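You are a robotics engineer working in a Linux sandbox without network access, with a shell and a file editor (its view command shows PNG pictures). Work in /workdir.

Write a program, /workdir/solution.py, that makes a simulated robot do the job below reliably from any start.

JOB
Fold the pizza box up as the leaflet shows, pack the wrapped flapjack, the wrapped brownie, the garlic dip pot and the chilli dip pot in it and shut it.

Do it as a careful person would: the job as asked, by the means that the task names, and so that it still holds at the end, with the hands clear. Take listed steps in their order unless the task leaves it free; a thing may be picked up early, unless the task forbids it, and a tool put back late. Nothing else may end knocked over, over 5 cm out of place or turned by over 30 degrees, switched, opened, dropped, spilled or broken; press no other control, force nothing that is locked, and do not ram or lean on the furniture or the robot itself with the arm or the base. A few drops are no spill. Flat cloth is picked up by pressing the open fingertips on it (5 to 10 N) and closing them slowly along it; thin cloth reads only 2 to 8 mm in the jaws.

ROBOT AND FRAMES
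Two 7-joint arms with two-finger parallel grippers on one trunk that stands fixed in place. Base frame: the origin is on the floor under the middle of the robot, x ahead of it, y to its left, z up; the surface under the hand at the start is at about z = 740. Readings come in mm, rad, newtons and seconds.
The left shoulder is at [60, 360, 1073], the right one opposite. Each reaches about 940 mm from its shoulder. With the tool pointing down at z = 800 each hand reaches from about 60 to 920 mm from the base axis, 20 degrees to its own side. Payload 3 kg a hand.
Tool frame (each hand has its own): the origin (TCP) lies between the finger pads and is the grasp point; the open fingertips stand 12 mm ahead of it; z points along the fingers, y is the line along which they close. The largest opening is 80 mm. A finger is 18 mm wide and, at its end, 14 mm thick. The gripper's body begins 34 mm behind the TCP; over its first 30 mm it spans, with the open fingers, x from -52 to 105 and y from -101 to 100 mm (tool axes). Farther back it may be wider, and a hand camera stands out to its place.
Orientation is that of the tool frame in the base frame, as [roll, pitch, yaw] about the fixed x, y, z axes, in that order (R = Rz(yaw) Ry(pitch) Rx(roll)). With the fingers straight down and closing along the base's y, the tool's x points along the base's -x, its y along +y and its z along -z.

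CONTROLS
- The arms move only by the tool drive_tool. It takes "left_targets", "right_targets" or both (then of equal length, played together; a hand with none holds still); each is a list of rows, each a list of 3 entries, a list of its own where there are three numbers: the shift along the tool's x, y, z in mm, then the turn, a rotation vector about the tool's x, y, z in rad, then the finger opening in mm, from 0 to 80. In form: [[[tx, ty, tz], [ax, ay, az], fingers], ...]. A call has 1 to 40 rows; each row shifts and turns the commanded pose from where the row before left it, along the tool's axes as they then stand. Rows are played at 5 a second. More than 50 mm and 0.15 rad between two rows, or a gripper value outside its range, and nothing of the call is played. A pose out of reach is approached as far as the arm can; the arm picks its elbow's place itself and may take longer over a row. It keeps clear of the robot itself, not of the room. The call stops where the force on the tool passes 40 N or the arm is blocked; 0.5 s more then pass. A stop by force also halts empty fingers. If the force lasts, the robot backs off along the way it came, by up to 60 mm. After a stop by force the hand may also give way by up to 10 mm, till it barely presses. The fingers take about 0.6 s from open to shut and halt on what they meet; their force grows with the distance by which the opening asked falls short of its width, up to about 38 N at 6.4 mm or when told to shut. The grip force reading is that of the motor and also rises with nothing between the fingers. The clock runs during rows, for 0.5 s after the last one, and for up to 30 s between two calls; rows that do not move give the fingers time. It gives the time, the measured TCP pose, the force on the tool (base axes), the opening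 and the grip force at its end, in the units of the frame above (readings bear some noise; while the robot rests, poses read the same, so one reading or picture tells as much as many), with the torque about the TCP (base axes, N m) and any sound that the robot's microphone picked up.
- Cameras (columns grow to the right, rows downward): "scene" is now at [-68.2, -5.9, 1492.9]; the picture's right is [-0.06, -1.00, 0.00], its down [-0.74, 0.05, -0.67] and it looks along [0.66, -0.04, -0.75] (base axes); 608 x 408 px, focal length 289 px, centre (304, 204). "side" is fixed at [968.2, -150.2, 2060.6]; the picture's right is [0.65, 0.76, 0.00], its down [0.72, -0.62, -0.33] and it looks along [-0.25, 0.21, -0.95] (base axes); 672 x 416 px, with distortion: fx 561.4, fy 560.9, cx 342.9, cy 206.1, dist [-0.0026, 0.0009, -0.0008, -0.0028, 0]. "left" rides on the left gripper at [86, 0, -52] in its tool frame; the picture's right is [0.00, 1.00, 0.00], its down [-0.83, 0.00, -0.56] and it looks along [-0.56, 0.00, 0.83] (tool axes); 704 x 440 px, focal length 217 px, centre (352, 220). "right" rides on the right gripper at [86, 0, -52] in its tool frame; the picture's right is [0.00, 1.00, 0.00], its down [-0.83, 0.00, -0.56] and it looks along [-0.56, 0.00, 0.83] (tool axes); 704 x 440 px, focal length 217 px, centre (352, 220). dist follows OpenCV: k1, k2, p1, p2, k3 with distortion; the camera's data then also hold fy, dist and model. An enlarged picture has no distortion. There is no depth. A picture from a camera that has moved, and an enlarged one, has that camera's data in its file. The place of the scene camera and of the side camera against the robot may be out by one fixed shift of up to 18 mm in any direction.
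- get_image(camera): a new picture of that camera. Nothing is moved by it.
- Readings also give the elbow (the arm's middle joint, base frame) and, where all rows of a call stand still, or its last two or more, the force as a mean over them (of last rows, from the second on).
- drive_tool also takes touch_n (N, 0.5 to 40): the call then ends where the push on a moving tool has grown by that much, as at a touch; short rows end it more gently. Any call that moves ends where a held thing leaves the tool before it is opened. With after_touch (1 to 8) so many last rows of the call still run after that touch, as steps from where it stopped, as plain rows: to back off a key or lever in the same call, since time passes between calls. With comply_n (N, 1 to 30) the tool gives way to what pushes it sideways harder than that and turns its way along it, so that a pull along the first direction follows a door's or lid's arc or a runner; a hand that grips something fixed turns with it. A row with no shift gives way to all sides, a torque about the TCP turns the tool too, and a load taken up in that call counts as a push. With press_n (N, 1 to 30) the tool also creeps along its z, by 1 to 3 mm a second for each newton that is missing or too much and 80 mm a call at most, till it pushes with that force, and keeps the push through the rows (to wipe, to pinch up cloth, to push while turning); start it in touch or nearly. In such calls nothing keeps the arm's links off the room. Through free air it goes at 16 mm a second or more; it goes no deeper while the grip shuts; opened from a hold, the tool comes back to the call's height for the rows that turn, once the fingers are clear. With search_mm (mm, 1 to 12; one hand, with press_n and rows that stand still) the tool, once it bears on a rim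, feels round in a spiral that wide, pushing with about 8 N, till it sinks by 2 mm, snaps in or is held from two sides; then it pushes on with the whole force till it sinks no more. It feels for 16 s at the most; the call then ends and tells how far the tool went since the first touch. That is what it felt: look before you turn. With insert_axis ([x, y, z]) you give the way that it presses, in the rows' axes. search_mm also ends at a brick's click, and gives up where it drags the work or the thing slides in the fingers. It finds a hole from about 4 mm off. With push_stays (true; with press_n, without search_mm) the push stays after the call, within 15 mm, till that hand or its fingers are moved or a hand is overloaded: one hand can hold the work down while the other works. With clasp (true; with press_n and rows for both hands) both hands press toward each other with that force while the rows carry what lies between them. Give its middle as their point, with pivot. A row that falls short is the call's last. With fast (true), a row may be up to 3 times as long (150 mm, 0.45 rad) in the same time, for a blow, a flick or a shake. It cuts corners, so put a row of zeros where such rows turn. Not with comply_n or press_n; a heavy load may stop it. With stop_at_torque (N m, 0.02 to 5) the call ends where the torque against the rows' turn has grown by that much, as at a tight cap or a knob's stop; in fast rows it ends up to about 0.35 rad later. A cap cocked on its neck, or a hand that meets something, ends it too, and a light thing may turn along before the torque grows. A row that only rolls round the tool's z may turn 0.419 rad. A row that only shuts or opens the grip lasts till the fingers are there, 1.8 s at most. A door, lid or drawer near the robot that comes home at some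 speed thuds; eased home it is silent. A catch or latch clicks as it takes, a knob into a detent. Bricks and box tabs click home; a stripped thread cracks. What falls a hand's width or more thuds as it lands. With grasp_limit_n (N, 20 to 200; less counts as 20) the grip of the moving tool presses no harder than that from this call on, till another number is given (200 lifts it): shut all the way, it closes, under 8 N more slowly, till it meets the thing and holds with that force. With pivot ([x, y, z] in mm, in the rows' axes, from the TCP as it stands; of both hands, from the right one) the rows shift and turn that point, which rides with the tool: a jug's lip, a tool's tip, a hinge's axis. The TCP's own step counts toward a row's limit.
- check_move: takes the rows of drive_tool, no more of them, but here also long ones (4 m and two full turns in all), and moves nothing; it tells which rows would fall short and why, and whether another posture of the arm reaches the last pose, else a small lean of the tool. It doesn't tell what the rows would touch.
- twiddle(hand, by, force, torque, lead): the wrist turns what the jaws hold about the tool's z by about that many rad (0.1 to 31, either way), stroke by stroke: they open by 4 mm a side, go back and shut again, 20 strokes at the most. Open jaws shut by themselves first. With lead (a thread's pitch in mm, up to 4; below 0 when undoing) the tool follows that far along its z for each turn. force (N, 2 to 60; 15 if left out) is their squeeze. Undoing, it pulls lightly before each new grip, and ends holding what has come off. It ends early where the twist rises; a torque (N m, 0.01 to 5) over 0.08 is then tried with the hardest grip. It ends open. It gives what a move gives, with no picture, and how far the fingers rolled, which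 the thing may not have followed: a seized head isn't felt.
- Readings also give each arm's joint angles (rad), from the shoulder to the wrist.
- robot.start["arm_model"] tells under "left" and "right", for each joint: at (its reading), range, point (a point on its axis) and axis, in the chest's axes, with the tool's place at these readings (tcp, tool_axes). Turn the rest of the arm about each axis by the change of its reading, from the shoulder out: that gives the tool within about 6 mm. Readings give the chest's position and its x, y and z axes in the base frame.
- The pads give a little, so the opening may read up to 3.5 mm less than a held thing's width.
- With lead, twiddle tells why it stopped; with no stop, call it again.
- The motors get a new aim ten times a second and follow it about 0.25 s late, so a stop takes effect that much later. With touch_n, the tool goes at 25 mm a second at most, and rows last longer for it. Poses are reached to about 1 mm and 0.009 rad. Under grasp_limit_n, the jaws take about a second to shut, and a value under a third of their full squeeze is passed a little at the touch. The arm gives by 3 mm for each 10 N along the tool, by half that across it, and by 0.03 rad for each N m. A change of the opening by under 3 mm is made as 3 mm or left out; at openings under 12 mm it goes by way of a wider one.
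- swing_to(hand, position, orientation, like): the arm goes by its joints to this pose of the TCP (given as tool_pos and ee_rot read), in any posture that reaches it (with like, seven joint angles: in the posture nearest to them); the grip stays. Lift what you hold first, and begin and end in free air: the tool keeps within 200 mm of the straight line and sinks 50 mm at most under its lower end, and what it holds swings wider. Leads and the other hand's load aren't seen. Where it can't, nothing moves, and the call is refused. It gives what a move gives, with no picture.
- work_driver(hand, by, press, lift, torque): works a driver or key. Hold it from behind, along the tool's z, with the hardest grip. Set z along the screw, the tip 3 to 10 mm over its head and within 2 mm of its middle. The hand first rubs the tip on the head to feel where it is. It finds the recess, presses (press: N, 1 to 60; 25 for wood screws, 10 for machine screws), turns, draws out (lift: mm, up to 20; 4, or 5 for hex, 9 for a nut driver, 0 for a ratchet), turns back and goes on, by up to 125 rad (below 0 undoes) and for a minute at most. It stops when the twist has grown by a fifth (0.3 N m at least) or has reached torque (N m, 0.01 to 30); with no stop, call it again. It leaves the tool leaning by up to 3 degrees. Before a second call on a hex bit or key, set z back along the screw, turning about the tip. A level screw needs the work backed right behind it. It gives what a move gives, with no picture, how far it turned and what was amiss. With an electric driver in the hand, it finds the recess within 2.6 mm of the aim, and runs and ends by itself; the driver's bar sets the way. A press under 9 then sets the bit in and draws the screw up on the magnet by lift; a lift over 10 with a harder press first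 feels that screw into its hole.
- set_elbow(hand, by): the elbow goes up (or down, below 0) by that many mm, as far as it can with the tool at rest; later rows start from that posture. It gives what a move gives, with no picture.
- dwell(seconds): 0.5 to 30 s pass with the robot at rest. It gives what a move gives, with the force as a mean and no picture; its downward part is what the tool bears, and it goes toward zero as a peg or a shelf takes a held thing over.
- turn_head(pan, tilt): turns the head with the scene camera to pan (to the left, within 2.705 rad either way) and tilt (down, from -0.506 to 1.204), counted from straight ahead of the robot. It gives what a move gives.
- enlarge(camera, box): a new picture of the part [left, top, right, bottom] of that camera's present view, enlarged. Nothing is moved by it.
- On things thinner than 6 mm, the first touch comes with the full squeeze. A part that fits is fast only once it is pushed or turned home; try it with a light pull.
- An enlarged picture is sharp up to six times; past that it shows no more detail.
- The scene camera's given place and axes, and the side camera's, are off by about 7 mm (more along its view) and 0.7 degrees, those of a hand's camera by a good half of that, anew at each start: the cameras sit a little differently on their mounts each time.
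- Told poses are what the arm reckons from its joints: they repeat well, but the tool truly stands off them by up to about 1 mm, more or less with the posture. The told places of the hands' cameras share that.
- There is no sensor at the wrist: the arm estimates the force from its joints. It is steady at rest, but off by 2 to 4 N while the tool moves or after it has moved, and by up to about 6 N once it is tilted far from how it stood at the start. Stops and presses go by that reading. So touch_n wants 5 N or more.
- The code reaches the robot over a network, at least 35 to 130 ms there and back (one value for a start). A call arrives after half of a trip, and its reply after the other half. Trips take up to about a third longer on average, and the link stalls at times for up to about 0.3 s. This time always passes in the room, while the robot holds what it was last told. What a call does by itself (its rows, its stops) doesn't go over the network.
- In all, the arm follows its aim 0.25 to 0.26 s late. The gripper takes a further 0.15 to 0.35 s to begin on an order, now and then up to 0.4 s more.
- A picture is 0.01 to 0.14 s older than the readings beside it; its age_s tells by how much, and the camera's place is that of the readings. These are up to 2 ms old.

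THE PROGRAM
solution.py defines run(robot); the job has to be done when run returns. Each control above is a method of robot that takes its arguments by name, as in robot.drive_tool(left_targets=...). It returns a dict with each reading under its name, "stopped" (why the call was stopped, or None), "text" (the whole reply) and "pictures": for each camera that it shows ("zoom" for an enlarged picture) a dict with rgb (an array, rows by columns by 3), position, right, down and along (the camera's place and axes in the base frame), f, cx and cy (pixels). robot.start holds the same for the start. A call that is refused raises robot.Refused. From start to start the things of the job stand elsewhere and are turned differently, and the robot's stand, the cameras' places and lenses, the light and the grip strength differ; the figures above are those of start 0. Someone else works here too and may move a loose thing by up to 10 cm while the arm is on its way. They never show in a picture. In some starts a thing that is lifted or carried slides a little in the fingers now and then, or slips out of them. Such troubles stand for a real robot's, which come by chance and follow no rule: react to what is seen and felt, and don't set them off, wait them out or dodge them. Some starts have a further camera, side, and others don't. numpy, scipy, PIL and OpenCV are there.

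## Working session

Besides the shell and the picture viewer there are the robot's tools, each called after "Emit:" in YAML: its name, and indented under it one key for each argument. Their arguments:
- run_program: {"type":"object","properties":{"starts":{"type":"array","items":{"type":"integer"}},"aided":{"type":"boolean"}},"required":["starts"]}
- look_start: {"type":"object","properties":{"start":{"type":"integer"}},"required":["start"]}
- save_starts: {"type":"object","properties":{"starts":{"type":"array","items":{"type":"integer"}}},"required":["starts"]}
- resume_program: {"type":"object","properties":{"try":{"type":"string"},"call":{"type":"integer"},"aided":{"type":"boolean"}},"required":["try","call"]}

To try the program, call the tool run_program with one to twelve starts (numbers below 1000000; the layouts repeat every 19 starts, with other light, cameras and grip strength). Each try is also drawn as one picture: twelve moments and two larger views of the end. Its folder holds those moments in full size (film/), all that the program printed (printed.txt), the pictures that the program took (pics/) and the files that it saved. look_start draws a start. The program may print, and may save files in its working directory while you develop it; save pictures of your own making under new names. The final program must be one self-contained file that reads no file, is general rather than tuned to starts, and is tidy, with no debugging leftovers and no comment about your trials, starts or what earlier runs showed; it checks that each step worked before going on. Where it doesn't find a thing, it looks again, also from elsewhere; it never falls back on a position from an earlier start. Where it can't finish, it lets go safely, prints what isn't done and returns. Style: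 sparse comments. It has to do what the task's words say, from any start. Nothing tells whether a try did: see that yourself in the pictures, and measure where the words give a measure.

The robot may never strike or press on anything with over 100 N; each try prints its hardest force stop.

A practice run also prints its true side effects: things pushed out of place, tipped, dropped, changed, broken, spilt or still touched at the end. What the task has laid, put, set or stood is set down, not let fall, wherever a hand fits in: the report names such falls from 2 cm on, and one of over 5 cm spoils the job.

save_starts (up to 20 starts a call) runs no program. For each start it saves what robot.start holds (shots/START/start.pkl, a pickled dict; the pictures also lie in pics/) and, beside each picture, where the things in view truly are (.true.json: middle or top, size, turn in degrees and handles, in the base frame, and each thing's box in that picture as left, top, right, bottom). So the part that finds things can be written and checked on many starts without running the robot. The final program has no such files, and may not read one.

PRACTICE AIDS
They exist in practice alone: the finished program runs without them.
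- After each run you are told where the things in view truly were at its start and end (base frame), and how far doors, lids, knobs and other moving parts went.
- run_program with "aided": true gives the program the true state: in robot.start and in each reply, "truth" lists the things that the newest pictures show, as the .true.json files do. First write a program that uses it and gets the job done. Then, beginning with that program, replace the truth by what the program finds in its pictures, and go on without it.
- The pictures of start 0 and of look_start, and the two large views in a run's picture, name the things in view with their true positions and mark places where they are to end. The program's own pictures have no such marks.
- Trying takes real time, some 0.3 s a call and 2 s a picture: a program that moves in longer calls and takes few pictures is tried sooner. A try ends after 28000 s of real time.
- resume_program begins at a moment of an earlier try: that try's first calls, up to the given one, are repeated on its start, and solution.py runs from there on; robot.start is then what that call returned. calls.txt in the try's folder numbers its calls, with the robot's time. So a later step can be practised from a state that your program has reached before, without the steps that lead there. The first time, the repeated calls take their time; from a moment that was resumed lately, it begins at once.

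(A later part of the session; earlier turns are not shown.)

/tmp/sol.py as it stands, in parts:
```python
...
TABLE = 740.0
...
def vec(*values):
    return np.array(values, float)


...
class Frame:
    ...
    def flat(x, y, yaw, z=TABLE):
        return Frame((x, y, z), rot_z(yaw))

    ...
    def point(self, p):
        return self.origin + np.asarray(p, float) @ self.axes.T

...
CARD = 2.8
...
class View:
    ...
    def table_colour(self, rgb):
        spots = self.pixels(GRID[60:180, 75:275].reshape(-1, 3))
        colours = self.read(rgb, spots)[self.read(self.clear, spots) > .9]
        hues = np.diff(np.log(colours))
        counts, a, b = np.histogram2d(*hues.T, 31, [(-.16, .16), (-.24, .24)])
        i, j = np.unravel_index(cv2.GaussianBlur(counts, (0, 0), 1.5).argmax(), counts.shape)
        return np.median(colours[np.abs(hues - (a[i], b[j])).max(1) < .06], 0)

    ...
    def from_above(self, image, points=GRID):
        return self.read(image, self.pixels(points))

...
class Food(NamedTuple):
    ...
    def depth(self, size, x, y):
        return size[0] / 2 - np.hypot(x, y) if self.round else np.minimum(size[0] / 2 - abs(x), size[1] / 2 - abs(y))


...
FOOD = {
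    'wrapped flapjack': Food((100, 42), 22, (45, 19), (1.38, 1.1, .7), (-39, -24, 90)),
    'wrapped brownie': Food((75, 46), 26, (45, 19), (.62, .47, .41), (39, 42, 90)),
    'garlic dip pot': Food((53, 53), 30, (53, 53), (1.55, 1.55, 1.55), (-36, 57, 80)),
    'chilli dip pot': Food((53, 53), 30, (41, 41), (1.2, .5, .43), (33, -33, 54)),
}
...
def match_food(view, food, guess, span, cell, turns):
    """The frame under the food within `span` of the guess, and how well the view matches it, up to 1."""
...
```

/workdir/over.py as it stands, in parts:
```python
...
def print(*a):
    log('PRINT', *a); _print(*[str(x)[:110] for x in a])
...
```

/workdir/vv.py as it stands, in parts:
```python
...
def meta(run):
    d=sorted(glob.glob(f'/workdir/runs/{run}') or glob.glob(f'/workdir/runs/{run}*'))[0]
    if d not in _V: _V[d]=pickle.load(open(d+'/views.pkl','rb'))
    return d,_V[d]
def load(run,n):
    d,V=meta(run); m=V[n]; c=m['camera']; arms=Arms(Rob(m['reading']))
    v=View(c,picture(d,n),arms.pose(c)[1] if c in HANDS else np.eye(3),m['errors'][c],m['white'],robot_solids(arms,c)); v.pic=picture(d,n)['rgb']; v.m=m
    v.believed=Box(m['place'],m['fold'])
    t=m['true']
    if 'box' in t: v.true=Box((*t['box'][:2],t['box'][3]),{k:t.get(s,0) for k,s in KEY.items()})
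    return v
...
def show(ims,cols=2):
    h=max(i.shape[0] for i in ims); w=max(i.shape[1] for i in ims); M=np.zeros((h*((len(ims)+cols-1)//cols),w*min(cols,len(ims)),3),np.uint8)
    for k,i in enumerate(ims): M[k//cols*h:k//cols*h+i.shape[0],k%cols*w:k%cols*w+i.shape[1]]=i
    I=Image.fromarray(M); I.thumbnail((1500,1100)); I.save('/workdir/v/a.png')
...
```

```bash
cd /workdir; W=230 ./R 071_start18 '#### lid shut' | head -70; ./S 071_start18 'survey' | cut -c1-150
```

```text
#### lid shut @404 t=590.4
[405 593] travel:196<approach:802 l[1 364 181]F[2 -2 2]o0g20 r[-92 -59 179]F[3 3 1]o20 
 == glance @407 err [-0.5 0.8 0.6] [0.99] 
[408 596] travel:196<approach:804 l[0 365 162]F[2 -2 3]o0g20 r[-91 -59 24]F[-2 4 4]o20 
[409 597] pinch:807<lower_lid:1254 r[-91 -58 24]F[-2 4 3]o3g28 
[410 599] lower_lid:1255<shut_lid:1276 l[0 301 70]F[3 -2 2]o0g20 brownie=[518 125 756 -84 0]
[411 602] lower_lid:1256<shut_lid:1276 l[-1 20 178]F[2 0 2]o0g20 Ls=89.5 Lid=29.7
[412 604] lower_lid:1259<shut_lid:1276 l[-1 97 85]F[4 0 3]o80 Bw=90.7 Rbe=90.5
[413 605] lower_lid:1261<shut_lid:1276 r[-91 -59 25]F[1 2 1]o20 
[414 607] lower_lid:1262<shut_lid:1276 r[0 -170 58]F[-1 3 2]o0g22 brownie=[518 123 756 -84 0]
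[415 609] lower_lid:1264<shut_lid:1276 l[-1 69 43]F[3 -1 3]o80 Lid=72.1
[416 610] lower_lid:1266<shut_lid:1276 r[1 -123 48]F[2 2 2]o0g22 
[417 612] lower_lid:1267<shut_lid:1276 r[0 -92 47]F[2 -2 2]o0g22 Lid=70.1 Fl=87.0
[418 614] lower_lid:1268<shut_lid:1276 l[0 68 42]F[1 5 19]o80 Lid=72.8 Fl=93.5
[419 615] lower_lid:1269<shut_lid:1276 r[0 -129 73]F[0 4 2]o0g22 garlic=[442 129 758 -37 0] Lid=80.8 Fl=50.2
[420 616] lower_lid:1270<shut_lid:1276 r[0 -68 60]F[0 2 4]o0g22 Lid=85.4 Fl=47.8
[421 618] lower_lid:1271<shut_lid:1276 r[0 -68 49]F[-3 5 15]o0g22 Bw=88.2 Lid=90.8 Fl=-11.9
[422 619] lower_lid:1272<shut_lid:1276 l[-1 122 133]F[1 -2 2]o80 (rF[-3 5 13]) Fl=-25.8
[423 623] wait:136<shut_lid:1280 (rF[-2 6 13]) 
[424 624] shut_lid:1281 r[0 -68 55]F[1 4 1]o0g22 chilli=[520 46 758 -53 0] Fl=-6.3
[425 628] travel:196<survey:778 l[173 204 252]F[1 -1 0]o80 r[140 -77 251]F[1 3 2]o0g22 Lid=55.0 Rbe=87.3 Fl=-4.5
[426 630] untwist:207<survey:780 r[141 -76 251]F[1 2 2]o0g22 [0.6 0.5 0. 1.6 -0. 1.1 -1.] 
[429 632] travel:196<survey:778 l[34 139 253]F[1 0 1]o80 r[2 -142 250]F[-1 2 2]o0g22 Bw=51.7
 == survey @432 [483.1 76. 6.3] err [0.1 -0. 0.3] [0.68, 0.67, 0.68, 0.69, 0.79, 0.84, 0.87, 0.67, 0.68, 0.68, 0.69, 0.79, 0.84, 0.87] Bw 52/51.7 Lid 55/55.0 
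[433 642] travel:196<approach:802 l[0 46 280]F[1 -3 2]o0g22 r[-92 -59 243]F[0 1 3]o20 
 == glance @435 err [0.1 -0. 0.3] [0.89] 
[436 645] travel:196<approach:804 l[0 44 276]F[1 -3 3]o0g22 r[-92 -59 23]F[1 2 3]o20 Lbe=88.2
[437 647] pinch:807<lower_lid:1254 r[-92 -59 23]F[1 2 3]o3g28 
[438 648] lower_lid:1255<shut_lid:1276 l[0 101 197]F[3 -1 4]o0g22 
[439 650] lower_lid:1256<shut_lid:1276 l[5 -20 165]F[4 0 2]o6 STOP stopped in row 9 (left hand): the force on the tool passed its limit at 54 N (the readings are from ['stopped in row 9 (left hand): the force on the tool passed it
PRINT lid shut: stopped in row 9 (left hand): the force on the tool passed its limit at 54 N (the readings are from after the stop); the commanded pose is now the measured one
[440 653] let_go:816 l[5 -18 166]F[3 -1 3]o70 r[-90 -63 22]F[1 3 2]o70 box=[487 69 741 5 0] flapjack=[463 45 754 -75 0] brownie=[523 114 756 -85 0] garlic=[447 123 758 -39 0] chilli=[523 38 758 -54 0] Rw=99.5
[441 654] let_go:819 l[6 18 199]F[1 -2 1]o70 r[-89 -79 70]F[-2 3 0]o70 Lid=59.5 Lw=98.7 Rw=97.8
[442 659] travel:196<survey:778 l[169 205 249]F[1 1 1]o70 r[139 -72 251]F[0 3 1]o70 Lid=57.0 Rs=92.0
[445 662] travel:196<survey:778 l[32 139 249]F[1 -1 1]o70 r[1 -139 250]F[0 3 2]o70 Bw=54.4
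 == survey @448 [486.4 68.9 5.1] err [-0.6 -0.1 0.1] [0.85, 0.85, 0.85, 0.86, 0.84, 0.8, 0.84, 0.86, 0.85, 0.85, 0.87, 0.85, 0.81, 0.84] Bw 53/54.4 Lid 59/57.0 
[449 671] travel:196<approach:802 l[0 23 268]F[2 0 0]o0g20 r[-92 -56 239]F[0 1 3]o20 
 == glance @451 err [-0.6 -0.1 0.1] [0.92] 
[452 674] travel:196<approach:804 l[0 23 267]F[1 -2 0]o0g20 r[-92 -57 24]F[-1 4 4]o20 Lbe=93.1
[453 676] pinch:807<lower_lid:1254 r[-93 -57 25]F[-1 3 4]o3g28 box=[485 69 741 5 0] brownie=[521 114 756 -85 0]
[454 677] lower_lid:1255<shut_lid:1276 l[0 87 193]F[3 -3 3]o0g21 garlic=[445 124 758 -38 0]
[455 679] lower_lid:1256<shut_lid:1276 l[7 -15 166]F[0 0 18]o0 STOP stopped in row 9 (left hand): the force on the tool passed its limit at 61 N (the readings are from ['stopped in row 9 (left hand): the force on the tool passed i
PRINT lid shut: stopped in row 9 (left hand): the force on the tool passed its limit at 61 N (the readings are from after the stop); the commanded pose is now the measured one
[456 682] let_go:816 l[6 -16 165]F[2 -1 4]o0 r[-91 -60 25]F[1 2 1]o70 box=[489 61 741 3 0] flapjack=[465 38 754 -77 0] brownie=[528 104 756 -88 0] chilli=[525 28 758 -57 0] Lbe=100.0
[457 683] let_go:819 l[5 22 198]F[2 -2 2]o0 r[-91 -77 72]F[-1 3 1]o70 Lid=60.7 Lw=98.7
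[458 688] travel:196<survey:778 l[162 205 251]F[0 -1 1]o0 r[138 -69 250]F[0 4 2]o70 Lid=56.9
[461 690] travel:196<survey:778 l[26 137 250]F[0 0 0]o0 r[2 -139 250]F[0 2 2]o70 
 == survey @464 [489.3 61.1 3.1] err [0.3 0.1 0.1] [0.9, 0.9, 0.89, 0.89, 0.89, 0.88, 0.9] Bw 53/54.4 Lid 58/56.9 
[465 697] travel:196<approach:802 l[0 20 267]F[2 -1 3]o0 r[-91 -58 239]F[-1 4 1]o20 
 == glance @467 err [0.3 0.1 0.1] [0.92] 
[468 700] travel:196<approach:804 l[0 20 267]F[1 -1 2]o0 r[-91 -56 24]F[1 3 4]o20 Lbe=93.1
[469 701] pinch:807<lower_lid:1254 r[-91 -56 24]F[1 3 5]o3g28 garlic=[451 117 758 -40 0]
[470 703] lower_lid:1255<shut_lid:1276 l[0 85 194]F[3 -2 4]o0 (rF[-2 4 6]) brownie=[527 106 756 -87 0] chilli=[525 30 758 -56 0]
[471 705] lower_lid:1256<shut_lid:1276 l[9 -15 169]F[3 0 9]o0 STOP stopped in row 9 (left hand): the force on the tool passed its limit at 55 N (the readings are from ['stopped in row 9 (left hand): the force on the tool passed it
PRINT lid shut: stopped in row 9 (left hand): the force on the tool passed its limit at 55 N (the readings are from after the stop); the commanded pose is now the measured one
[472 708] let_go:816 l[7 -16 166]F[3 -1 4]o0 r[-90 -64 24]F[-1 4 2]o70 Lbe=101.5
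[473 709] let_go:819 l[6 20 199]F[2 -3 2]o0 r[-90 -77 71]F[-1 2 2]o70 Lid=60.4 Lw=98.7
[474 714] travel:196<survey:778 l[151 210 248]F[1 0 0]o0 r[137 -63 250]F[-1 4 1]o70 Lid=56.9
[477 716] travel:196<survey:778 l[17 137 247]F[2 0 0]o0 r[4 -137 250]F[-1 3 2]o70 
 == survey @480 [493.4 49.6 0.6] err [0.4 0.6 0.6] [0.86, 0.86, 0.86, 0.88, 0.82, 0.84, 0.85] Bw 54/54.4 Lid 57/56.9 
[481 721] let_go:816 l[7 149 247]F[2 0 0]o0 r[6 -125 250]F[-2 3 1]o80 
[482 722] let_go:819 l[7 150 298]F[2 -1 0]o0 r[6 -126 299]F[-1 2 1]o80 
PRINT Not done: lid shut
END 722.4 cpu 43 {'box': array([493., 49., 741., 0., 0.]), 'wrapped flapjack': array([468., 27., 754., -80., 0.]), 'wrapped brownie': array([535., 89., 756., -91., 0.]), 'garlic dip pot': array([458., 107., 758., -43., 0.]), 'chil
--- runs/071_start18
[16 19] travel:196<survey:778 l[47 133 250]F[1 -1 1]o80 r[-87 -113 249]F[0 2 2]o80 
 == survey @19 [592.3 166.3 28.5] err [-0.7 0.3 0.5] [0.99] 
[27 36] travel:196<survey:778 l[140 -12 250]F[0 -1 1]o0g20 r[-140 12 250]F[2 1 2]o0g22 
 == survey @30 [559.9 196.7 85.1] err [-1.1 0.7 0.1] [0.99] 
[38 50] travel:196<survey:778 l[139 -10 250]F[-1 -1 2]o0g20 r[-140 10 250]F[1 0 2]o0g22 
 == survey @41 [560.3 198.9 93.3] err [-0.7 -0.1 0.3] [1.0] 
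[56 79] travel:196<survey:778 l[148 142 249]F[-2 -1 2]o0g20 r[-132 158 249]F[2 0 2]o79 
[57 80] untwist:207<survey:780 l[148 142 250]F[-2 -1 1]o0g20 [0.5 -0.6 -0.4 2.8 -0.3 0.9 -1.3] 
[60 82] travel:196<survey:778 l[139 -8 250]F[-1 -2 1]o0g20 r[-141 8 249]F[3 0 3]o79 
 == survey @63 [560.6 200.3 93.4] err [-0.4 0.3 0.4] [0.95] Rs 11/10.8 
[75 108] travel:196<survey:778 l[149 143 249]F[-1 0 1]o80 r[-131 158 249]F[3 0 1]o0g21 
[78 110] travel:196<survey:778 l[139 -8 249]F[1 -2 1]o80 r[-141 7 250]F[4 0 1]o0g21 
 == survey @81 [560.1 199.8 93.3] err [-0.9 0.8 0.3] [0.95] Ls 11/10.1 
[97 139] travel:196<survey:778 l[149 143 249]F[0 -1 1]o80 r[-132 157 249]F[3 0 2]o0g20 
[100 141] travel:196<survey:778 l[139 -7 249]F[-1 -2 1]o80 r[-141 8 250]F[3 1 2]o0g21 
 == survey @103 [561.6 198.4 93.5] err [-0.4 0.4 0.5] [0.97] Rs 90/92.3 
[121 172] travel:196<survey:778 l[150 144 249]F[-1 -2 1]o0g22 r[-132 159 249]F[3 0 2]o80 
[124 175] travel:196<survey:778 l[140 -7 249]F[-1 -1 1]o0g22 r[-142 8 249]F[2 0 3]o80 
[125 176] untwist:207<survey:780 r[-140 8 250]F[4 1 0]o80 [0.4 0.4 0.3 1.7 -0.2 1. -0.8] 
 == survey @128 [562.6 203.6 92.9] err [-1.4 0.6 -0.1] [0.97] Ls 84/86.8 
[135 193] travel:196<survey:778 l[-26 137 250]F[1 0 0]o36 r[25 -137 250]F[-1 2 2]o80 
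 == survey @138 [516.5 96.7 -10.1] err [-0.5 -0.3 -0.1] [0.99] 
[151 223] travel:196<survey:778 l[-131 120 250]F[2 -1 0]o0g22 r[-80 -157 249]F[-2 2 1]o0g21 
[154 225] travel:196<survey:778 l[-26 138 250]F[2 0 1]o0g21 r[24 -138 250]F[-1 3 3]o0g21 
 == survey @157 [517.1 97.4 -10.1] err [-0.9 0.4 -0.1] [0.99] Rbe 92/87.3 Lbe 88/93.1 
[170 255] travel:196<survey:778 l[-129 120 250]F[2 0 1]o0g22 r[-81 -157 249]F[-2 3 2]o0g21 
[171 257] untwist:207<survey:780 l[-130 118 250]F[2 0 2]o0g22 [0.4 -0.5 -0.1 2.7 -0. 0.9 -1.2] 
[174 259] travel:196<survey:778 l[-25 139 250]F[2 0 1]o0g22 r[25 -138 249]F[-1 3 1]o0g21 
 == survey @177 [517.7 97.3 -10.2] err [-0.3 0.3 -0.2] [1.0] Rfe 88/88.9 Lfe 94/90.2 
[185 278] travel:196<survey:778 l[-131 119 250]F[2 0 1]o36 r[-81 -158 250]F[-2 3 2]o0g21 
[188 280] travel:196<survey:778 l[-25 138 250]F[1 -1 1]o36 r[25 -138 249]F[-1 4 2]o0g21 
 == survey @191 [517.3 97.4 -10.2] err [-0.7 0.4 -0.2] [1.0] Fw 14/13.5 
[201 302] travel:196<survey:778 l[-130 119 250]F[1 -1 1]o0g22 r[-81 -157 249]F[1 2 2]o0g21 
[204 305] travel:196<survey:778 l[-25 138 250]F[1 0 0]o0g22 r[25 -138 249]F[0 2 2]o0g20 
 == survey @207 [518.3 99.7 -10.7] err [-0.7 0.7 0.3] [1.0] Fw 44/44.8 
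[227 341] travel:196<survey:778 l[-134 118 250]F[2 0 0]o0g22 r[-81 -159 249]F[-1 4 2]o30 
[230 343] travel:196<survey:778 l[-27 138 250]F[1 -1 0]o0g22 r[27 -138 249]F[-1 3 2]o30 
 == survey @233 [516.8 101.6 -10.4] err [-1.2 0.6 -0.4] [0.98] Fw 84/89.4 
[240 359] travel:196<survey:778 l[31 138 250]F[2 0 1]o36 r[7 -142 250]F[0 2 2]o30 
 == survey @243 [480.5 71.4 5.4] err [-0.5 0.4 0.4] [1.0] 
[251 382] travel:196<survey:778 l[169 206 251]F[1 -1 0]o37 r[143 -75 250]F[0 2 3]o30 
[254 384] travel:196<survey:778 l[33 139 252]F[1 -1 0]o37 r[7 -144 249]F[1 3 1]o30 
 == survey @257 [479.7 73. 5.9] err [-0.3 0. -0.1] [0.98] Bw 32/33.2 
[275 416] travel:196<survey:778 l[172 205 252]F[2 -1 0]o50 r[144 -77 249]F[2 2 3]o80 
[278 418] travel:196<survey:778 l[34 139 252]F[2 0 1]o50 r[6 -143 249]F[0 3 3]o80 
 == survey @281 [469.5 73.2 3.9] err [0.5 0.2 -0.1] [0.99] Rw 93/97.9 
[299 451] travel:196<survey:778 l[175 209 251]F[1 0 0]o50 r[156 -70 251]F[-1 3 3]o80 
[302 454] travel:196<survey:778 l[40 139 251]F[1 0 0]o50 r[20 -141 250]F[0 3 2]o80 
 == survey @305 [482.5 75.9 6.4] err [-0.5 -0.1 0.4] [0.98] Lw 93/98.8 
[314 478] travel:196<survey:778 l[172 204 252]F[2 -1 1]o24 r[140 -76 251]F[0 3 2]o80 
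[317 480] travel:196<survey:778 l[33 139 252]F[1 0 1]o24 r[1 -141 251]F[0 4 2]o80 
 == survey @320 [481.5 77.8 6.6] err [-0.5 0.8 0.6] [0.99] Fl 63/63.0 
[425 628] travel:196<survey:778 l[173 204 252]F[1 -1 0]o80 r[140 -77 251]F[1 3 2]o0g22 Lid=55.0 Rbe=87.3 Fl=-4.5
[426 630] untwist:207<survey:780 r[141 -76 251]F[1 2 2]o0g22 [0.6 0.5 0. 1.6 -0. 1.1 -1.] 
[429 632] travel:196<survey:778 l[34 139 253]F[1 0 1]o80 r[2 -142 250]F[-1 2 2]o0g22 Bw=51.7
 == survey @432 [483.1 76. 6.3] err [0.1 -0. 0.3] [0.68, 0.67, 0.68, 0.69, 0.79, 0.84, 0.87, 0.67, 0.68, 0.68, 0.69, 0.79, 0.84, 0.87] Bw 52/51.7 Lid 
[442 659] travel:196<survey:778 l[169 205 249]F[1 1 1]o70 r[139 -72 251]F[0 3 1]o70 Lid=57.0 Rs=92.0
[445 662] travel:196<survey:778 l[32 139 249]F[1 -1 1]o70 r[1 -139 250]F[0 3 2]o70 Bw=54.4
 == survey @448 [486.4 68.9 5.1] err [-0.6 -0.1 0.1] [0.85, 0.85, 0.85, 0.86, 0.84, 0.8, 0.84, 0.86, 0.85, 0.85, 0.87, 0.85, 0.81, 0.84] Bw 53/54.4 Li
[458 688] travel:196<survey:778 l[162 205 251]F[0 -1 1]o0 r[138 -69 250]F[0 4 2]o70 Lid=56.9
[461 690] travel:196<survey:778 l[26 137 250]F[0 0 0]o0 r[2 -139 250]F[0 2 2]o70 
 == survey @464 [489.3 61.1 3.1] err [0.3 0.1 0.1] [0.9, 0.9, 0.89, 0.89, 0.89, 0.88, 0.9] Bw 53/54.4 Lid 58/56.9 
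[474 714] travel:196<survey:778 l[151 210 248]F[1 0 0]o0 r[137 -63 250]F[-1 4 1]o70 Lid=56.9
[477 716] travel:196<survey:778 l[17 137 247]F[2 0 0]o0 r[4 -137 250]F[-1 3 2]o70 
 == survey @480 [493.4 49.6 0.6] err [0.4 0.6 0.6] [0.86, 0.86, 0.86, 0.88, 0.82, 0.84, 0.85] Bw 54/54.4 Lid 57/56.9 
```

```bash
cd /workdir; for s in 10 11 4 15 17 20 28 35; do echo "-- $s"; W=200 ./R 071_start$s '#### lid shut' | grep -E 'lower_lid:(126[4-9]|127)' | sed -E 's/<shut_lid:1276//; s/lower_lid://; s/\[[0-9]+ [0-9]+\] //' | tr '\n' '|' | cut -c1-620; echo; done
```

```text
-- 10
1264 l[2 66 40]F[-1 1 1]o80 brownie=[533 116 756 98 0] garlic=[458 119 758 149 0] Lid=75.6|1266 r[0 -124 47]F[1 1 -1]o0g19 |1267 (lF[-3 5 5]) r[0 -93 47]F[3 -4 -3]o0g20 Lid=73.8 Fl=95.4|1268 l[2 65 31]F[0 3 2]o80 box=[500 72 741 7 0] flapjack=[465 43 754 97 0] brownie=[533 120 756 98 0] garlic=[457 123 758 149 0] chilli=[537 42 758 123 0] Lbe=89.2 Bw|1269 r[0 -130 72]F[3 1 0]o0g19 |1270 r[0 -69 58]F[1 0 3]o0g20 |1271 r[0 -70 43]F[2 0 2]o0g20 Lid=94.1 Fl=85.3|1272 l[1 120 129]F[0 -1 -1]o80 |

-- 11
1264 l[1 70 39]F[-2 0 4]o80 box=[475 77 741 7 0] Lid=75.4|1266 r[1 -124 47]F[-3 -1 0]o0g32 |1267 (lF[-3 2 8]) r[1 -91 47]F[-1 -3 0]o0g32 Lid=73.2 Fl=103.4|1268 l[2 68 33]F[-5 4 12]o80 Lid=81.0 Fl=117.5|1269 r[0 -129 72]F[-2 0 -2]o0g33 Lid=84.8 Fl=92.4|1270 r[2 -69 58]F[-2 -2 -1]o0g32 Bw=86.7 Lid=89.6 Fl=88.2|1271 r[2 -69 44]F[-2 1 1]o0g32 Lbe=89.3 Lid=94.1 Fl=85.3|1272 l[2 120 129]F[-2 -2 1]o80 |

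-- 4
1264 l[0 68 41]F[0 1 1]o80 Lid=74.5|1266 r[0 -123 48]F[1 1 -1]o0g27 |1267 r[-1 -91 48]F[2 -2 -2]o0g27 Lid=72.2 Fl=94.0|1268 l[1 67 32]F[-1 1 4]o80 Bw=86.0 Lid=86.7 Fl=106.9|1269 r[0 -129 72]F[1 0 -1]o0g27 Fl=88.4|1270 r[-1 -68 59]F[1 2 -1]o0g27 Lid=89.4|1271 r[-1 -69 44]F[1 1 -1]o0g27 Lid=93.9 Fl=85.5|1272 l[-1 120 130]F[0 -1 -3]o80 |

-- 15
1264 l[-2 67 42]F[2 0 2]o80 box=[499 60 741 8 0] Lid=74.1|1266 r[0 -122 46]F[0 -2 -1]o0g23 |1267 r[0 -90 45]F[1 -3 -4]o0g23 Lid=72.0 Fl=96.7|1268 l[-1 66 34]F[2 2 4]o80 Lid=82.6 Bw=88.6 Fl=114.7|1269 r[0 -127 71]F[1 -1 -1]o0g23 Fl=91.1|1270 r[0 -67 58]F[-1 -2 -1]o0g23 Lid=89.4 Bw=86.4 Fl=88.0|1271 r[0 -67 42]F[-1 -1 -2]o0g23 Lid=94.2 Fl=85.2|1272 l[-2 120 132]F[2 0 -1]o80 |

-- 17
1264 l[0 68 41]F[-2 1 0]o80 flapjack=[428 56 754 -82 0] chilli=[502 58 758 -116 0] Lid=74.0|1266 r[0 -125 46]F[0 -3 0]o0g30 |1267 (lF[-3 4 5]) r[0 -92 46]F[1 -5 -2]o0g31 Lid=72.0 Fl=89.3|1268 l[1 66 32]F[-2 2 1]o80 box=[463 91 741 8 0] flapjack=[428 59 754 -82 0] brownie=[496 136 756 -82 0] garlic=[420 141 758 -90 0] chilli=[502 61 758 -116 0] Rbe=89.|1269 r[1 -130 71]F[1 -2 0]o0g32 |1270 r[0 -69 58]F[1 -3 -1]o0g32 Lid=90.1|1271 r[0 -69 43]F[0 -2 0]o0g31 Lid=94.2 Fl=85.2|1272 l[-1 121 131]F[-2 2 -2]o80 |

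-- 20
1264 l[-1 67 41]F[1 4 3]o80 flapjack=[408 80 754 96 0] garlic=[403 160 758 147 0] chilli=[481 78 758 132 0] Lid=75.2|1266 r[2 -124 47]F[0 -1 0]o0g26 |1267 (lF[0 6 9]) r[2 -92 47]F[1 -4 -1]o0g25 Fl=96.9|1268 l[-1 67 32]F[-1 4 6]o79 Bw=86.1 Lbe=89.2 Lid=87.4 Fl=105.2|1269 r[2 -130 73]F[-1 0 -1]o0g26 Fl=88.3|1270 r[2 -68 59]F[-1 -1 1]o0g25 Lid=89.5|1271 r[2 -69 44]F[-1 -2 1]o0g26 Lid=93.9 Fl=85.5|1272 l[-2 120 130]F[1 2 -1]o80 |

-- 28
1264 l[-1 69 42]F[-1 3 2]o80 Lid=73.0|1266 r[0 -123 47]F[-1 -1 3]o0g16 |1267 (lF[-1 4 9]) r[0 -91 46]F[1 -4 1]o0g16 Lid=70.5 Fl=93.2|1268 l[0 68 34]F[-3 4 5]o80 Bw=89.1 Lid=81.6 Fl=113.8|1269 r[0 -129 71]F[0 -1 2]o0g16 Fl=92.8|1270 r[1 -68 58]F[1 -1 3]o0g16 Bw=86.4 Lid=89.6 Fl=87.9|1271 r[-1 -69 43]F[-1 -2 3]o0g16 Lid=94.1 Fl=85.3|1272 l[0 121 132]F[-2 2 3]o80 |

-- 35
1264 l[1 69 40]F[1 3 0]o80 Lid=75.3|1266 r[1 -125 48]F[-2 -1 3]o0g30 |1267 r[1 -92 47]F[-1 -5 -1]o0g30 Fl=95.8|1268 l[0 68 31]F[3 4 3]o80 box=[471 96 741 6 0] flapjack=[436 66 754 96 0] brownie=[507 140 756 96 0] garlic=[430 149 758 27 0] chilli=[509 66 758 -16 0] Bw=86.3 Rbe=|1269 r[1 -129 74]F[1 0 1]o0g30 |1270 r[1 -68 59]F[-2 -2 3]o0g31 |1271 r[1 -69 45]F[-1 0 1]o0g30 Lid=93.8 Fl=85.6|1272 l[0 121 129]F[1 3 -3]o80 |
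```

```bash
cd /workdir; for s in 10 11 4 15 17 18 20 28 35; do echo "-- $s"; W=200 ./R 071_start$s '#### front wall eased' '#### front wall up' | grep -E 'tip_over:101[79]' | cut -c1-170; done; W=200 ./R 071_start4 '#### food counted' '#### lid' | head -40; W=200 ./R 071_start28 '#### garlic' '#### chilli' | head -50
```

```text
-- 10
[187 291] tip_over:1017<ease_front:1022 l[93 -77 31]F[0 1 6]o3g25 box=[583 140 793 0 31] Fw=28.3 Bw=-2.2 Top=2.8
[189 297] tip_over:1019<ease_front:1022 l[92 -64 13]F[-1 1 1]o36 box=[583 157 742 0 0] Fw=12.6 Bw=-0.0
-- 11
[199 311] tip_over:1017<ease_front:1022 l[93 -78 33]F[1 0 3]o3g42 box=[530 111 797 -10 34] Fw=32.4 Top=1.8 Bw=-2.6
[201 317] tip_over:1019<ease_front:1022 l[91 -65 15]F[-1 0 2]o36 box=[532 129 742 -10 0] Fw=15.1 Bw=-0.0
-- 4
[188 282] tip_over:1017<ease_front:1022 l[93 -79 32]F[-1 0 2]o3g35 box=[571 190 797 1 34] Bw=-2.4 Top=1.8 Fw=32.4
[190 288] tip_over:1019<ease_front:1022 l[92 -65 15]F[0 -2 -1]o36 box=[571 208 742 1 0] Bw=-0.0 Fw=14.9
-- 15
[220 339] tip_over:1017<ease_front:1022 l[93 -78 32]F[1 1 1]o3g29 box=[532 93 794 -9 32] Fw=30.6 Bw=-2.4 Top=1.7
[222 345] tip_over:1019<ease_front:1022 l[92 -64 15]F[1 1 -1]o36 box=[535 110 742 -10 0] Fw=13.5 Bw=-0.0
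-- 17
[174 270] tip_over:1017<ease_front:1022 l[94 -77 32]F[2 -1 4]o3g40 box=[585 202 796 -4 34] Bw=-2.6 Fw=32.9
[176 277] tip_over:1019<ease_front:1022 l[92 -64 14]F[1 0 1]o36 box=[587 220 742 -5 0] Bw=0.0 Fw=15.3
-- 18
[182 269] tip_over:1017<ease_front:1022 l[92 -78 31]F[1 -1 5]o3g28 box=[515 79 794 -10 32] Bw=-2.4 Fw=30.1 Top=2.1
[184 275] tip_over:1019<ease_front:1022 l[91 -65 14]F[1 0 1]o36 box=[518 97 742 -10 0] Bw=-0.0 Fw=13.5
-- 20
[188 282] tip_over:1017<ease_front:1022 l[93 -80 31]F[0 0 3]o3g33 box=[528 210 798 -10 34] Bw=-2.5 Fw=31.4 Top=2.8
[190 288] tip_over:1019<ease_front:1022 l[92 -66 14]F[0 1 1]o36 box=[531 227 742 -10 0] Bw=-0.0 Fw=14.3
-- 28
[187 298] tip_over:1017<ease_front:1022 l[92 -77 30]F[2 2 4]o3g20 box=[509 303 780 -10 21] Bw=-2.3 Fw=14.6 Top=4.0 In=2.1
[189 304] tip_over:1019<ease_front:1022 l[91 -64 14]F[-1 1 -1]o36 box=[512 319 742 -10 0] Bw=-0.0 Fw=2.9 Top=1.3
[201 321] tip_over:1017<ease_front:1022 l[92 -78 31]F[0 2 4]o3g20 box=[509 303 784 -10 23] Bw=-2.3 Fw=17.3 Top=4.0
[203 327] tip_over:1019<ease_front:1022 l[92 -64 13]F[0 1 1]o36 box=[512 318 742 -11 0] Bw=-0.0 Fw=4.9 Top=1.3
[215 345] tip_over:1017<ease_front:1022 l[92 -78 31]F[-1 2 5]o3g20 box=[509 301 786 -11 25] Bw=-2.3 Fw=19.8 Top=3.6
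[217 351] tip_over:1019<ease_front:1022 l[91 -64 14]F[0 0 1]o36 box=[512 317 742 -11 0] Bw=-0.0 Fw=7.5 Top=1.3
-- 35
[209 307] tip_over:1017<ease_front:1022 l[91 -79 30]F[-1 -4 2]o3g40 box=[561 152 798 -1 34] Fw=31.8 Bw=-2.5 Top=2.5
[211 313] tip_over:1019<ease_front:1022 l[90 -66 13]F[-1 0 -3]o36 box=[560 170 742 -1 0] Fw=14.6 Bw=-0.1
#### food counted @411 t=610.5
[412 613] travel:196<see_food:906 l[35 378 249]F[-1 -1 -1]o24 r[-38 -24 86]F[1 1 -1]o56 
[414 615] travel:196<see_food:906 l[35 378 249]F[-1 -1 -1]o24 r[23 -23 86]F[1 0 -2]o56 
[416 617] travel:196<see_food:906 l[35 379 249]F[-1 -1 0]o24 r[-98 -24 86]F[0 1 0]o56 
 == food @417 wrapped flapjack None [0.59, 0.62, 0.46, 0.48, 0.75, 0.76]
[418 618] travel:196<see_food:906 l[34 379 249]F[0 -2 -2]o24 r[-36 -24 86]F[0 1 -1]o56 
 == food @419 wrapped flapjack [412.4 87.1 742.8 97.6] err [0.4 0.1 0.6] [0.88, 0.92]
[420 621] pick_up:1188<pack:1212 r[-35 -25 15]F[1 1 1]o56 STOP stopped in row 7 (right hand): the force on the tool passed its limit at 40 N (the readings are from ['stopped in row 7 (right hand): the
PRINT food counted: stopped in row 7 (right hand): the force on the tool passed its limit at 40 N (the readings are from after the stop); the commanded pose is now the measured one
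[421 622] let_go:816 l[34 379 249]F[-1 -3 -1]o70 r[-35 -25 15]F[0 0 3]o70 STOP stopped in row 1 (right hand): the force on the tool passed its limit at 40 N (the readings are from ['stopped in row 1 (
[422 623] let_go:819 l[35 379 299]F[0 -1 -2]o70 r[-36 -25 65]F[1 2 -2]o70 
[423 627] travel:196<survey:778 l[73 132 250]F[0 0 -2]o70 r[35 -146 250]F[1 0 -1]o70 
 == survey @426 [447.4 116.3 7.8] err [2.4 0.3 0.8] [0.96] 
[427 630] travel:196<see_food:906 l[34 378 250]F[-1 -1 -2]o70 r[-39 -24 86]F[0 1 -3]o56 
 == food @428 wrapped flapjack [412. 87.3 742.8 97.8] err [-0. 0.3 0.8] [0.92, 0.92]
[429 633] travel:196<see_food:906 l[35 379 250]F[-1 -1 -1]o70 r[38 42 85]F[0 0 0]o60 
 == food @430 wrapped brownie [479.9 162.6 742.8 97.8] err [-0.1 0.6 -0.2] [0.95, 0.95]
[431 635] travel:196<see_food:906 l[35 379 250]F[0 -1 -1]o70 r[-36 57 86]F[2 0 0]o67 
 == food @432 garlic dip pot [403.5 167.9 742.8 87.8] err [0.5 -0.1 -28.2] [0.95, 0.96]
[433 637] travel:196<see_food:906 l[34 379 250]F[0 -1 -2]o70 r[32 -33 86]F[0 0 0]o67 
 == food @434 chilli dip pot [491. 88.5 742.8 61.8] err [0. -0.5 15.8] [0.94, 0.96]
#### lid shut @434 t=636.7
#### garlic dip pot packed @410 t=654.7
[411 658] travel:196<see_food:906 l[68 376 252]F[-2 2 1]o24 r[1 -166 85]F[0 0 2]o67 
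 == food @412 garlic dip pot [420.5 33. 750. 0.] err [-0.5 0. 86.] [0.91, 0.93]
[413 660] pick_up:1188<pack:1212 r[1 -165 16]F[2 -3 3]o67 garlic=[517 23 765 -86 0]
[414 662] pick_up:1189<pack:1212 r[1 -165 16]F[2 -3 3]o0g15 
PRINT garlic dip pot packed: it is not in the jaws
[415 664] let_go:816 l[68 375 252]F[-1 2 1]o70 r[1 -165 16]F[2 -3 3]o0g16 
[416 665] let_go:819 l[67 376 302]F[-1 0 2]o70 r[1 -165 65]F[1 -1 2]o0g16 
[417 669] travel:196<survey:778 l[111 129 251]F[-1 1 2]o70 r[83 -149 250]F[0 -1 0]o0g16 
 == survey @420 [402.6 197.7 5.8] err [-0.4 0.7 -0.2] [0.98] 
[421 672] travel:196<see_food:906 l[66 376 252]F[-2 0 2]o70 r[1 -166 85]F[1 -2 2]o67 
[423 674] travel:196<see_food:906 l[66 376 252]F[-1 1 1]o70 r[56 -191 85]F[0 0 1]o67 
[425 676] travel:196<see_food:906 l[66 376 252]F[-1 1 1]o70 r[-52 -140 85]F[0 0 2]o67 
 == food @426 garlic dip pot None [0.02, 0.03, 0.1, 0.14, 0.0, 0.0]
[428 680] travel:196<find_food:892 l[66 376 252]F[0 1 0]o70 r[46 -324 270]F[0 0 2]o67 
 == food @429 garlic dip pot [515. 22.5 750. 0.] err [-2. -0.5 86.] [0.56, 0.91]
[430 684] travel:196<see_food:906 l[66 376 252]F[0 1 2]o70 r[95 -186 86]F[1 -2 2]o67 
 == food @431 garlic dip pot [516.5 24.5 750. 0.] err [-0.5 1.5 86.] [0.92, 0.93]
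[432 686] pick_up:1188<pack:1212 r[96 -183 16]F[-1 0 3]o67 
[433 688] pick_up:1189<pack:1212 r[96 -183 17]F[-1 0 3]o48g20 
[434 689] pack:1214 r[96 -183 55]F[0 -1 0]o48g21 garlic=[516 24 803 -86 0]
[435 692] travel:196<pack:1215 r[-36 56 55]F[1 -1 1]o48g20 garlic=[361 249 804 -70 0]
 == glance @437 err [-0.4 0.7 -0.2] [1.0] 
[438 694] travel:196<set_down:1200 r[-36 56 55]F[1 0 1]o48g20 
[439 696] set_down:1201<pack:1217 r[-36 57 22]F[-1 -1 1]o48g20 garlic=[361 249 770 -70 0]
[440 697] set_down:1204<pack:1217 r[-37 57 17]F[0 -1 1]o48g20 garlic=[361 249 766 -70 0]
[441 698] set_down:1204<pack:1217 r[-37 57 13]F[0 -1 1]o48g20 garlic=[361 249 761 -70 0]
[442 699] set_down:1204<pack:1217 r[-36 57 10]F[-1 -1 2]o47g20 garlic=[361 249 758 -70 0]
[443 701] set_down:1207<pack:1217 r[-36 57 9]F[-1 -1 3]o56 
[444 702] set_down:1208<pack:1217 r[-37 57 89]F[2 0 1]o56 
[445 704] travel:196<see_food:906 l[66 376 252]F[-1 0 1]o70 r[-36 57 85]F[2 0 1]o68 
 == food @446 garlic dip pot [360.1 250.3 742.8 85.8] err [-0.9 1.3 -24.2] [0.94, 0.95]
#### chilli dip pot packed @446 t=704.2
```

```bash
cd /workdir; ls runs/071_start4/pics | tail -24 | tr '\n' ' '; cat vv.py; cat t8.py | head -40
```

```text
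463_scene.json 463_scene.png 465_right.json 465_right.png 467_right.json 467_right.png 469_right.json 469_right.png 471_right.json 471_right.png 473_left.json 473_left.png 474_right.json 474_right.png 494_left.json 494_left.png 495_right.json 495_right.png 497_left.json 497_left.png 498_right.json 498_right.png 499_scene.json 499_scene.png """offline views of a run"""
import glob,json,pickle,zlib,sys,os
from PIL import Image
exec(''.join(open(f).read() for f in sorted(glob.glob('/workdir/src/[a-f]_*.py'))))
np.set_printoptions(precision=1,suppress=True,linewidth=200)
KEY = {('side', -1): 'Ls', ('side', 1): 'Rs', ('front ear', -1): 'Lfe', ('front ear', 1): 'Rfe', ('back ear', -1): 'Lbe', ('back ear', 1): 'Rbe', 'front': 'Fw', 'top': 'Top', 'inner': 'In', 'back': 'Bw', 'lid': 'Lid', ('wing', -1): 'Lw', ('wing', 1): 'Rw', 'flap': 'Fl'}
class Rob:
    def __init__(s,r): s.start=r
def picture(d,n):
    ns=[int(l.split()[0]) for l in open(d+'/calls.txt') if 'get_image' in l or 'enlarge' in l]
    fs=sorted((f for f in glob.glob(f'{d}/pics/*.png') if '/000_' not in f),key=lambda f:int(os.path.basename(f).split('_')[0]))
    f=fs[ns.index(n)-len(ns)]; p={k:np.array(v) for k,v in json.load(open(f[:-3]+'json')).items()}; p['rgb']=np.array(Image.open(f).convert('RGB')); return p
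_V={}
def meta(run):
    d=sorted(glob.glob(f'/workdir/runs/{run}') or glob.glob(f'/workdir/runs/{run}*'))[0]
    if d not in _V: _V[d]=pickle.load(open(d+'/views.pkl','rb'))
    return d,_V[d]
def load(run,n):
    d,V=meta(run); m=V[n]; c=m['camera']; arms=Arms(Rob(m['reading']))
    v=View(c,picture(d,n),arms.pose(c)[1] if c in HANDS else np.eye(3),m['errors'][c],m['white'],robot_solids(arms,c)); v.pic=picture(d,n)['rgb']; v.m=m
    v.believed=Box(m['place'],m['fold'])
    t=m['true']
    if 'box' in t: v.true=Box((*t['box'][:2],t['box'][3]),{k:t.get(s,0) for k,s in KEY.items()})
    return v
def draw(v,box,k=2,reach=4,crop=True):
    im=cv2.resize(v.pic,None,fx=k,fy=k,interpolation=cv2.INTER_CUBIC); P=lambda p:tuple(np.int32((p+.5)*k))
    e=Edges(v,box,reach); spots=v.pixels(edge_points(box,v.eye.origin)); miss=np.full(len(e.seen),99.); miss[e.seen]=e.misses(box)
    for p in spots[~e.use]: cv2.circle(im,P(p.clip(-9,3000)),0,(0,0,255),-1)
    for p,m,s in zip(spots[e.use],miss,e.scale): cv2.circle(im,P(p),1,(0,255,0) if abs(m)<max(2,s) else (255,255,0) if m<99 else (255,0,0),-1)
    if crop:
        lo=np.clip(spots.min(0)-15,0,v.size[::-1])*k; hi=np.clip(spots.max(0)+15,0,v.size[::-1])*k; im=im[int(lo[1]):int(hi[1]),int(lo[0]):int(hi[0])]
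    return im
def show(ims,cols=2):
    h=max(i.shape[0] for i in ims); w=max(i.shape[1] for i in ims); M=np.zeros((h*((len(ims)+cols-1)//cols),w*min(cols,len(ims)),3),np.uint8)
    for k,i in enumerate(ims): M[k//cols*h:k//cols*h+i.shape[0],k%cols*w:k%cols*w+i.shape[1]]=i
    I=Image.fromarray(M); I.thumbnail((1500,1100)); I.save('/workdir/v/a.png')
if __name__=='__main__':
    vs=[load(sys.argv[1],int(n)) for n in sys.argv[2].split(',')]
    show([draw(v,getattr(v,sys.argv[3] if len(sys.argv)>3 else 'true')) for v in vs])
from vv import *
for s in (2,4,6,8,11,13):
    run=f'070_start{s}'; d,V=meta(run); out=[]
    ns=[n for n,m in V.items() if m['where'].startswith('survey') and m['camera']=='left']
    for n in ns:
        vs=[load(run,n),load(run,n+1)]
        out.append(round(agreement(vs,fit(vs,vs[0].true)[0])*100))
    print(s,out)
```

```bash
cd /workdir; python3 - <<'E'
from vv import *
vs=[load('071_start4',n) for n in (413,415,417,419)]
show([v.pic for v in vs])
E
```

```text
(no output)
```

View /workdir/v/a.png

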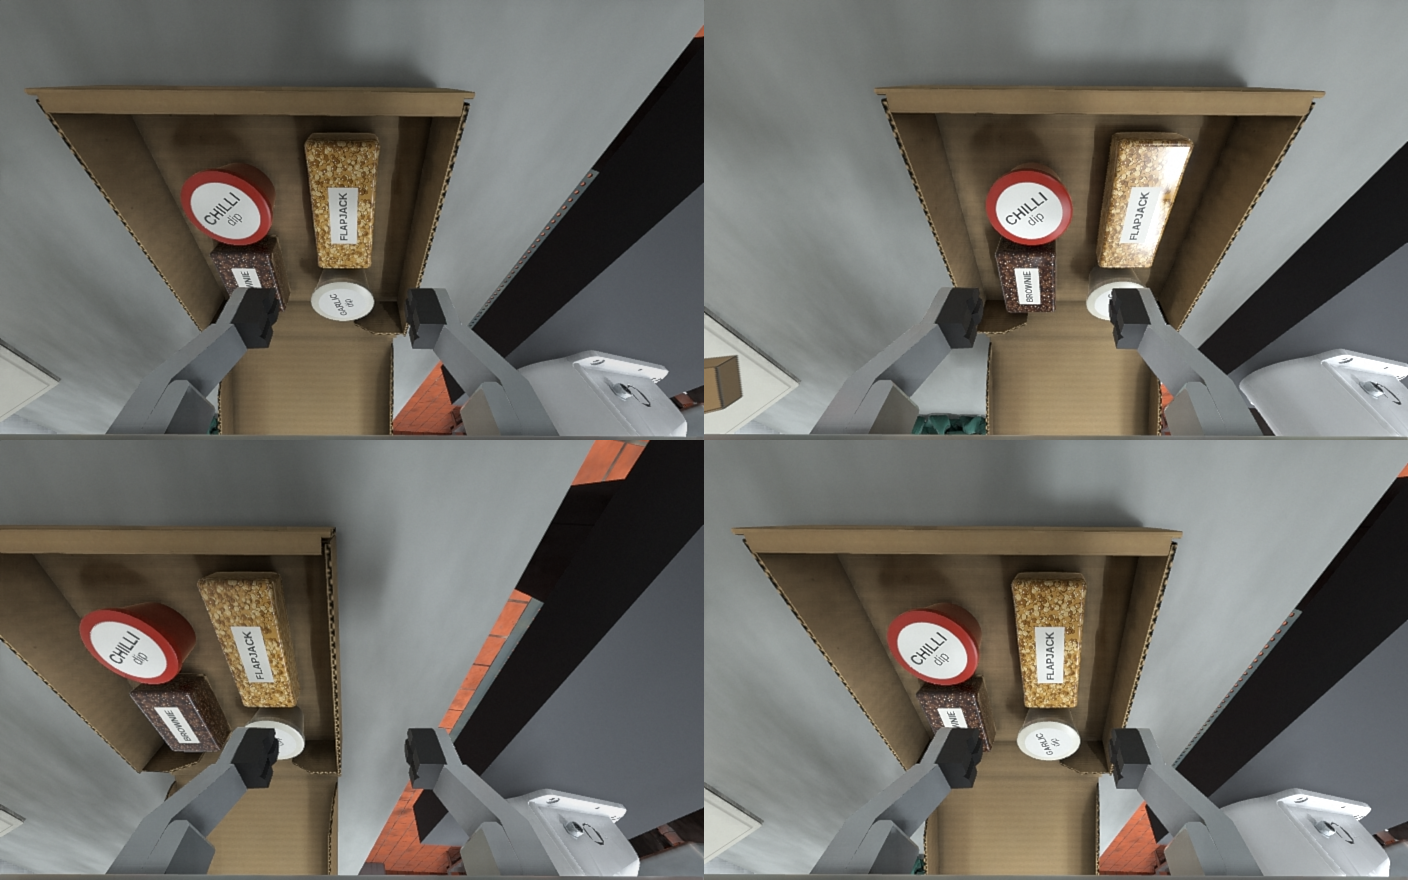

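```bash
cd /workdir; python3 - <<'E'
from vv import *
np.set_printoptions(precision=2)
food=FOOD['wrapped flapjack']
for n in (413,415,417,419):
    v=load('071_start4',n); t=v.m['true']['wrapped flapjack']; it=Frame.flat(t[0],t[1],t[3],TABLE+CARD)
    x,y=np.meshgrid(np.arange(-58,59,1.),np.arange(-29,30,1.),indexing='ij')
    rgb=v.from_above(v.rgb,it.point(np.dstack([x,y,0*x+22])))
    top=food.depth(food.size,x,y); lab=food.depth(food.label,x,y)
    print(n,v.white,'band',np.median(rgb[(top>1)&(top<5)],0),'label',np.median(rgb[(lab>1)],0),'ring',np.median(rgb[(lab<-1)&(lab>-6)],0),match_food(v,food,it,3,.5,range(-4,5))[1], 'table',v.table_colour(v.rgb))
E
```

```text
413 [167.67 174.46 173.29] band [0.79 0.62 0.41] label [1.1  1.07 1.05] ring [0.88 0.69 0.42] 0.61957186 table [0.7  0.69 0.68]
415 [167.67 174.46 173.29] band [1.05 0.87 0.65] label [1.42 1.38 1.38] ring [1.31 1.14 0.95] 0.4784955 table [0.81 0.81 0.8 ]
417 [167.67 174.46 173.29] band [0.83 0.66 0.45] label [1.13 1.1  1.07] ring [0.91 0.72 0.46] 0.76075816 table [0.75 0.74 0.73]
419 [167.67 174.46 173.29] band [0.93 0.73 0.49] label [1.3  1.27 1.25] ring [1.04 0.82 0.51] 0.91608304 table [0.82 0.82 0.81]
```

```bash
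cd /workdir; cat > t9.py <<'E'
from vv import *
np.set_printoptions(precision=2)
S={k:[] for k in FOOD}
for d in sorted(glob.glob('runs/07[01]_start*')):
    run=d[5:]; _,V=meta(run)
    for n,m in V.items():
        if not m['where'].startswith(('see_food','find_food')): continue
        v=load(run,n); g=v.table_colour(v.rgb).mean()
        for k,food in FOOD.items():
            t=m['true'].get(k)
            if t is None: continue
            it=Frame.flat(t[0],t[1],t[3],t[2]-food.height/2)
            if m['camera']=='right' and m['where'].startswith('see') and norm(it.origin[:2]-vec(*m['reading']['right_tool_pos'][:2]))>20: continue
            x,y=np.meshgrid(np.arange(-58,59,1.),np.arange(-29,30,1.),indexing='ij')
            rgb=v.from_above(v.rgb,it.point(np.dstack([x,y,0*x+food.height])))
            top=food.depth(food.size,x,y); lab=food.depth(food.label,x,y)
            b=np.median(rgb[(top>1)&(top<5)],0)
            S[k].append((m['where'][:3]+m['camera'],g,*b,np.median(rgb[lab>1][:,1]),run,n))
pickle.dump(S,open('/tmp/S.pkl','wb'))
for k,L in S.items():
    for w in sorted({l[0] for l in L}):
        A=np.array([l[1:6] for l in L if l[0]==w]); A=A[A[:,1]>.02]
        q=lambda a:np.percentile(a,[0,10,50,90,100])
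        print(k[:16],w,len(A),'gain',q(A[:,0]),'red',q(A[:,1]),'red/g',q(A[:,1]/A[:,0]),'col',np.median(A[:,1:4]/A[:,:1],0))
E
time python3 t9.py
```

```text
wrapped flapjack finright 2 gain [0.8  0.81 0.85 0.9  0.91] red [0.98 1.   1.1  1.2  1.23] red/g [1.23 1.24 1.29 1.34 1.35] col [1.29 1.02 0.66]
wrapped flapjack finscene 82 gain [0.81 1.09 1.18 1.34 1.38] red [1.14 1.27 1.46 1.66 1.77] red/g [1.06 1.12 1.25 1.32 1.47] col [1.25 1.05 0.68]
wrapped flapjack seeright 56 gain [0.69 0.8  0.89 1.02 1.09] red [0.79 0.98 1.12 1.26 1.51] red/g [0.97 1.13 1.25 1.41 1.5 ] col [1.25 0.98 0.65]
wrapped brownie finright 2 gain [0.8  0.81 0.85 0.9  0.91] red [0.49 0.49 0.52 0.54 0.55] red/g [0.6  0.6  0.61 0.61 0.61] col [0.61 0.45 0.37]
wrapped brownie finscene 82 gain [0.81 1.09 1.18 1.34 1.38] red [0.57 0.61 0.73 0.84 0.87] red/g [0.54 0.55 0.61 0.66 0.7 ] col [0.61 0.53 0.45]
wrapped brownie seeright 58 gain [0.7  0.79 0.87 1.01 1.15] red [0.47 0.51 0.58 0.7  0.8 ] red/g [0.55 0.58 0.67 0.74 0.84] col [0.67 0.54 0.47]
garlic dip pot finright 2 gain [0.8  0.81 0.85 0.9  0.91] red [1.39 1.4  1.42 1.44 1.44] red/g [1.59 1.6  1.67 1.73 1.74] col [1.67 1.63 1.58]
garlic dip pot finscene 82 gain [0.81 1.09 1.18 1.34 1.38] red [0.9  1.49 1.86 2.12 2.22] red/g [1.02 1.36 1.56 1.67 1.7 ] col [1.56 1.54 1.5 ]
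garlic dip pot seeright 55 gain [0.78 0.82 0.93 1.05 1.12] red [1.18 1.23 1.35 1.57 1.79] red/g [1.23 1.29 1.48 1.65 1.77] col [1.48 1.43 1.37]
chilli dip pot finright 2 gain [0.8  0.81 0.85 0.9  0.91] red [1.08 1.09 1.11 1.14 1.14] red/g [1.26 1.27 1.31 1.34 1.35] col [1.31 0.58 0.51]
chilli dip pot finscene 82 gain [0.81 1.09 1.18 1.34 1.38] red [0.77 1.19 1.4  1.59 1.66] red/g [0.85 0.95 1.19 1.25 1.28] col [1.19 0.51 0.43]
chilli dip pot seeright 55 gain [0.7  0.77 0.86 1.   1.04] red [0.8  0.94 1.02 1.16 1.39] red/g [1.08 1.12 1.2  1.3  1.37] col [1.2  0.47 0.41]
real	0m14.597s
user	0m13.578s
sys	0m0.778s
```

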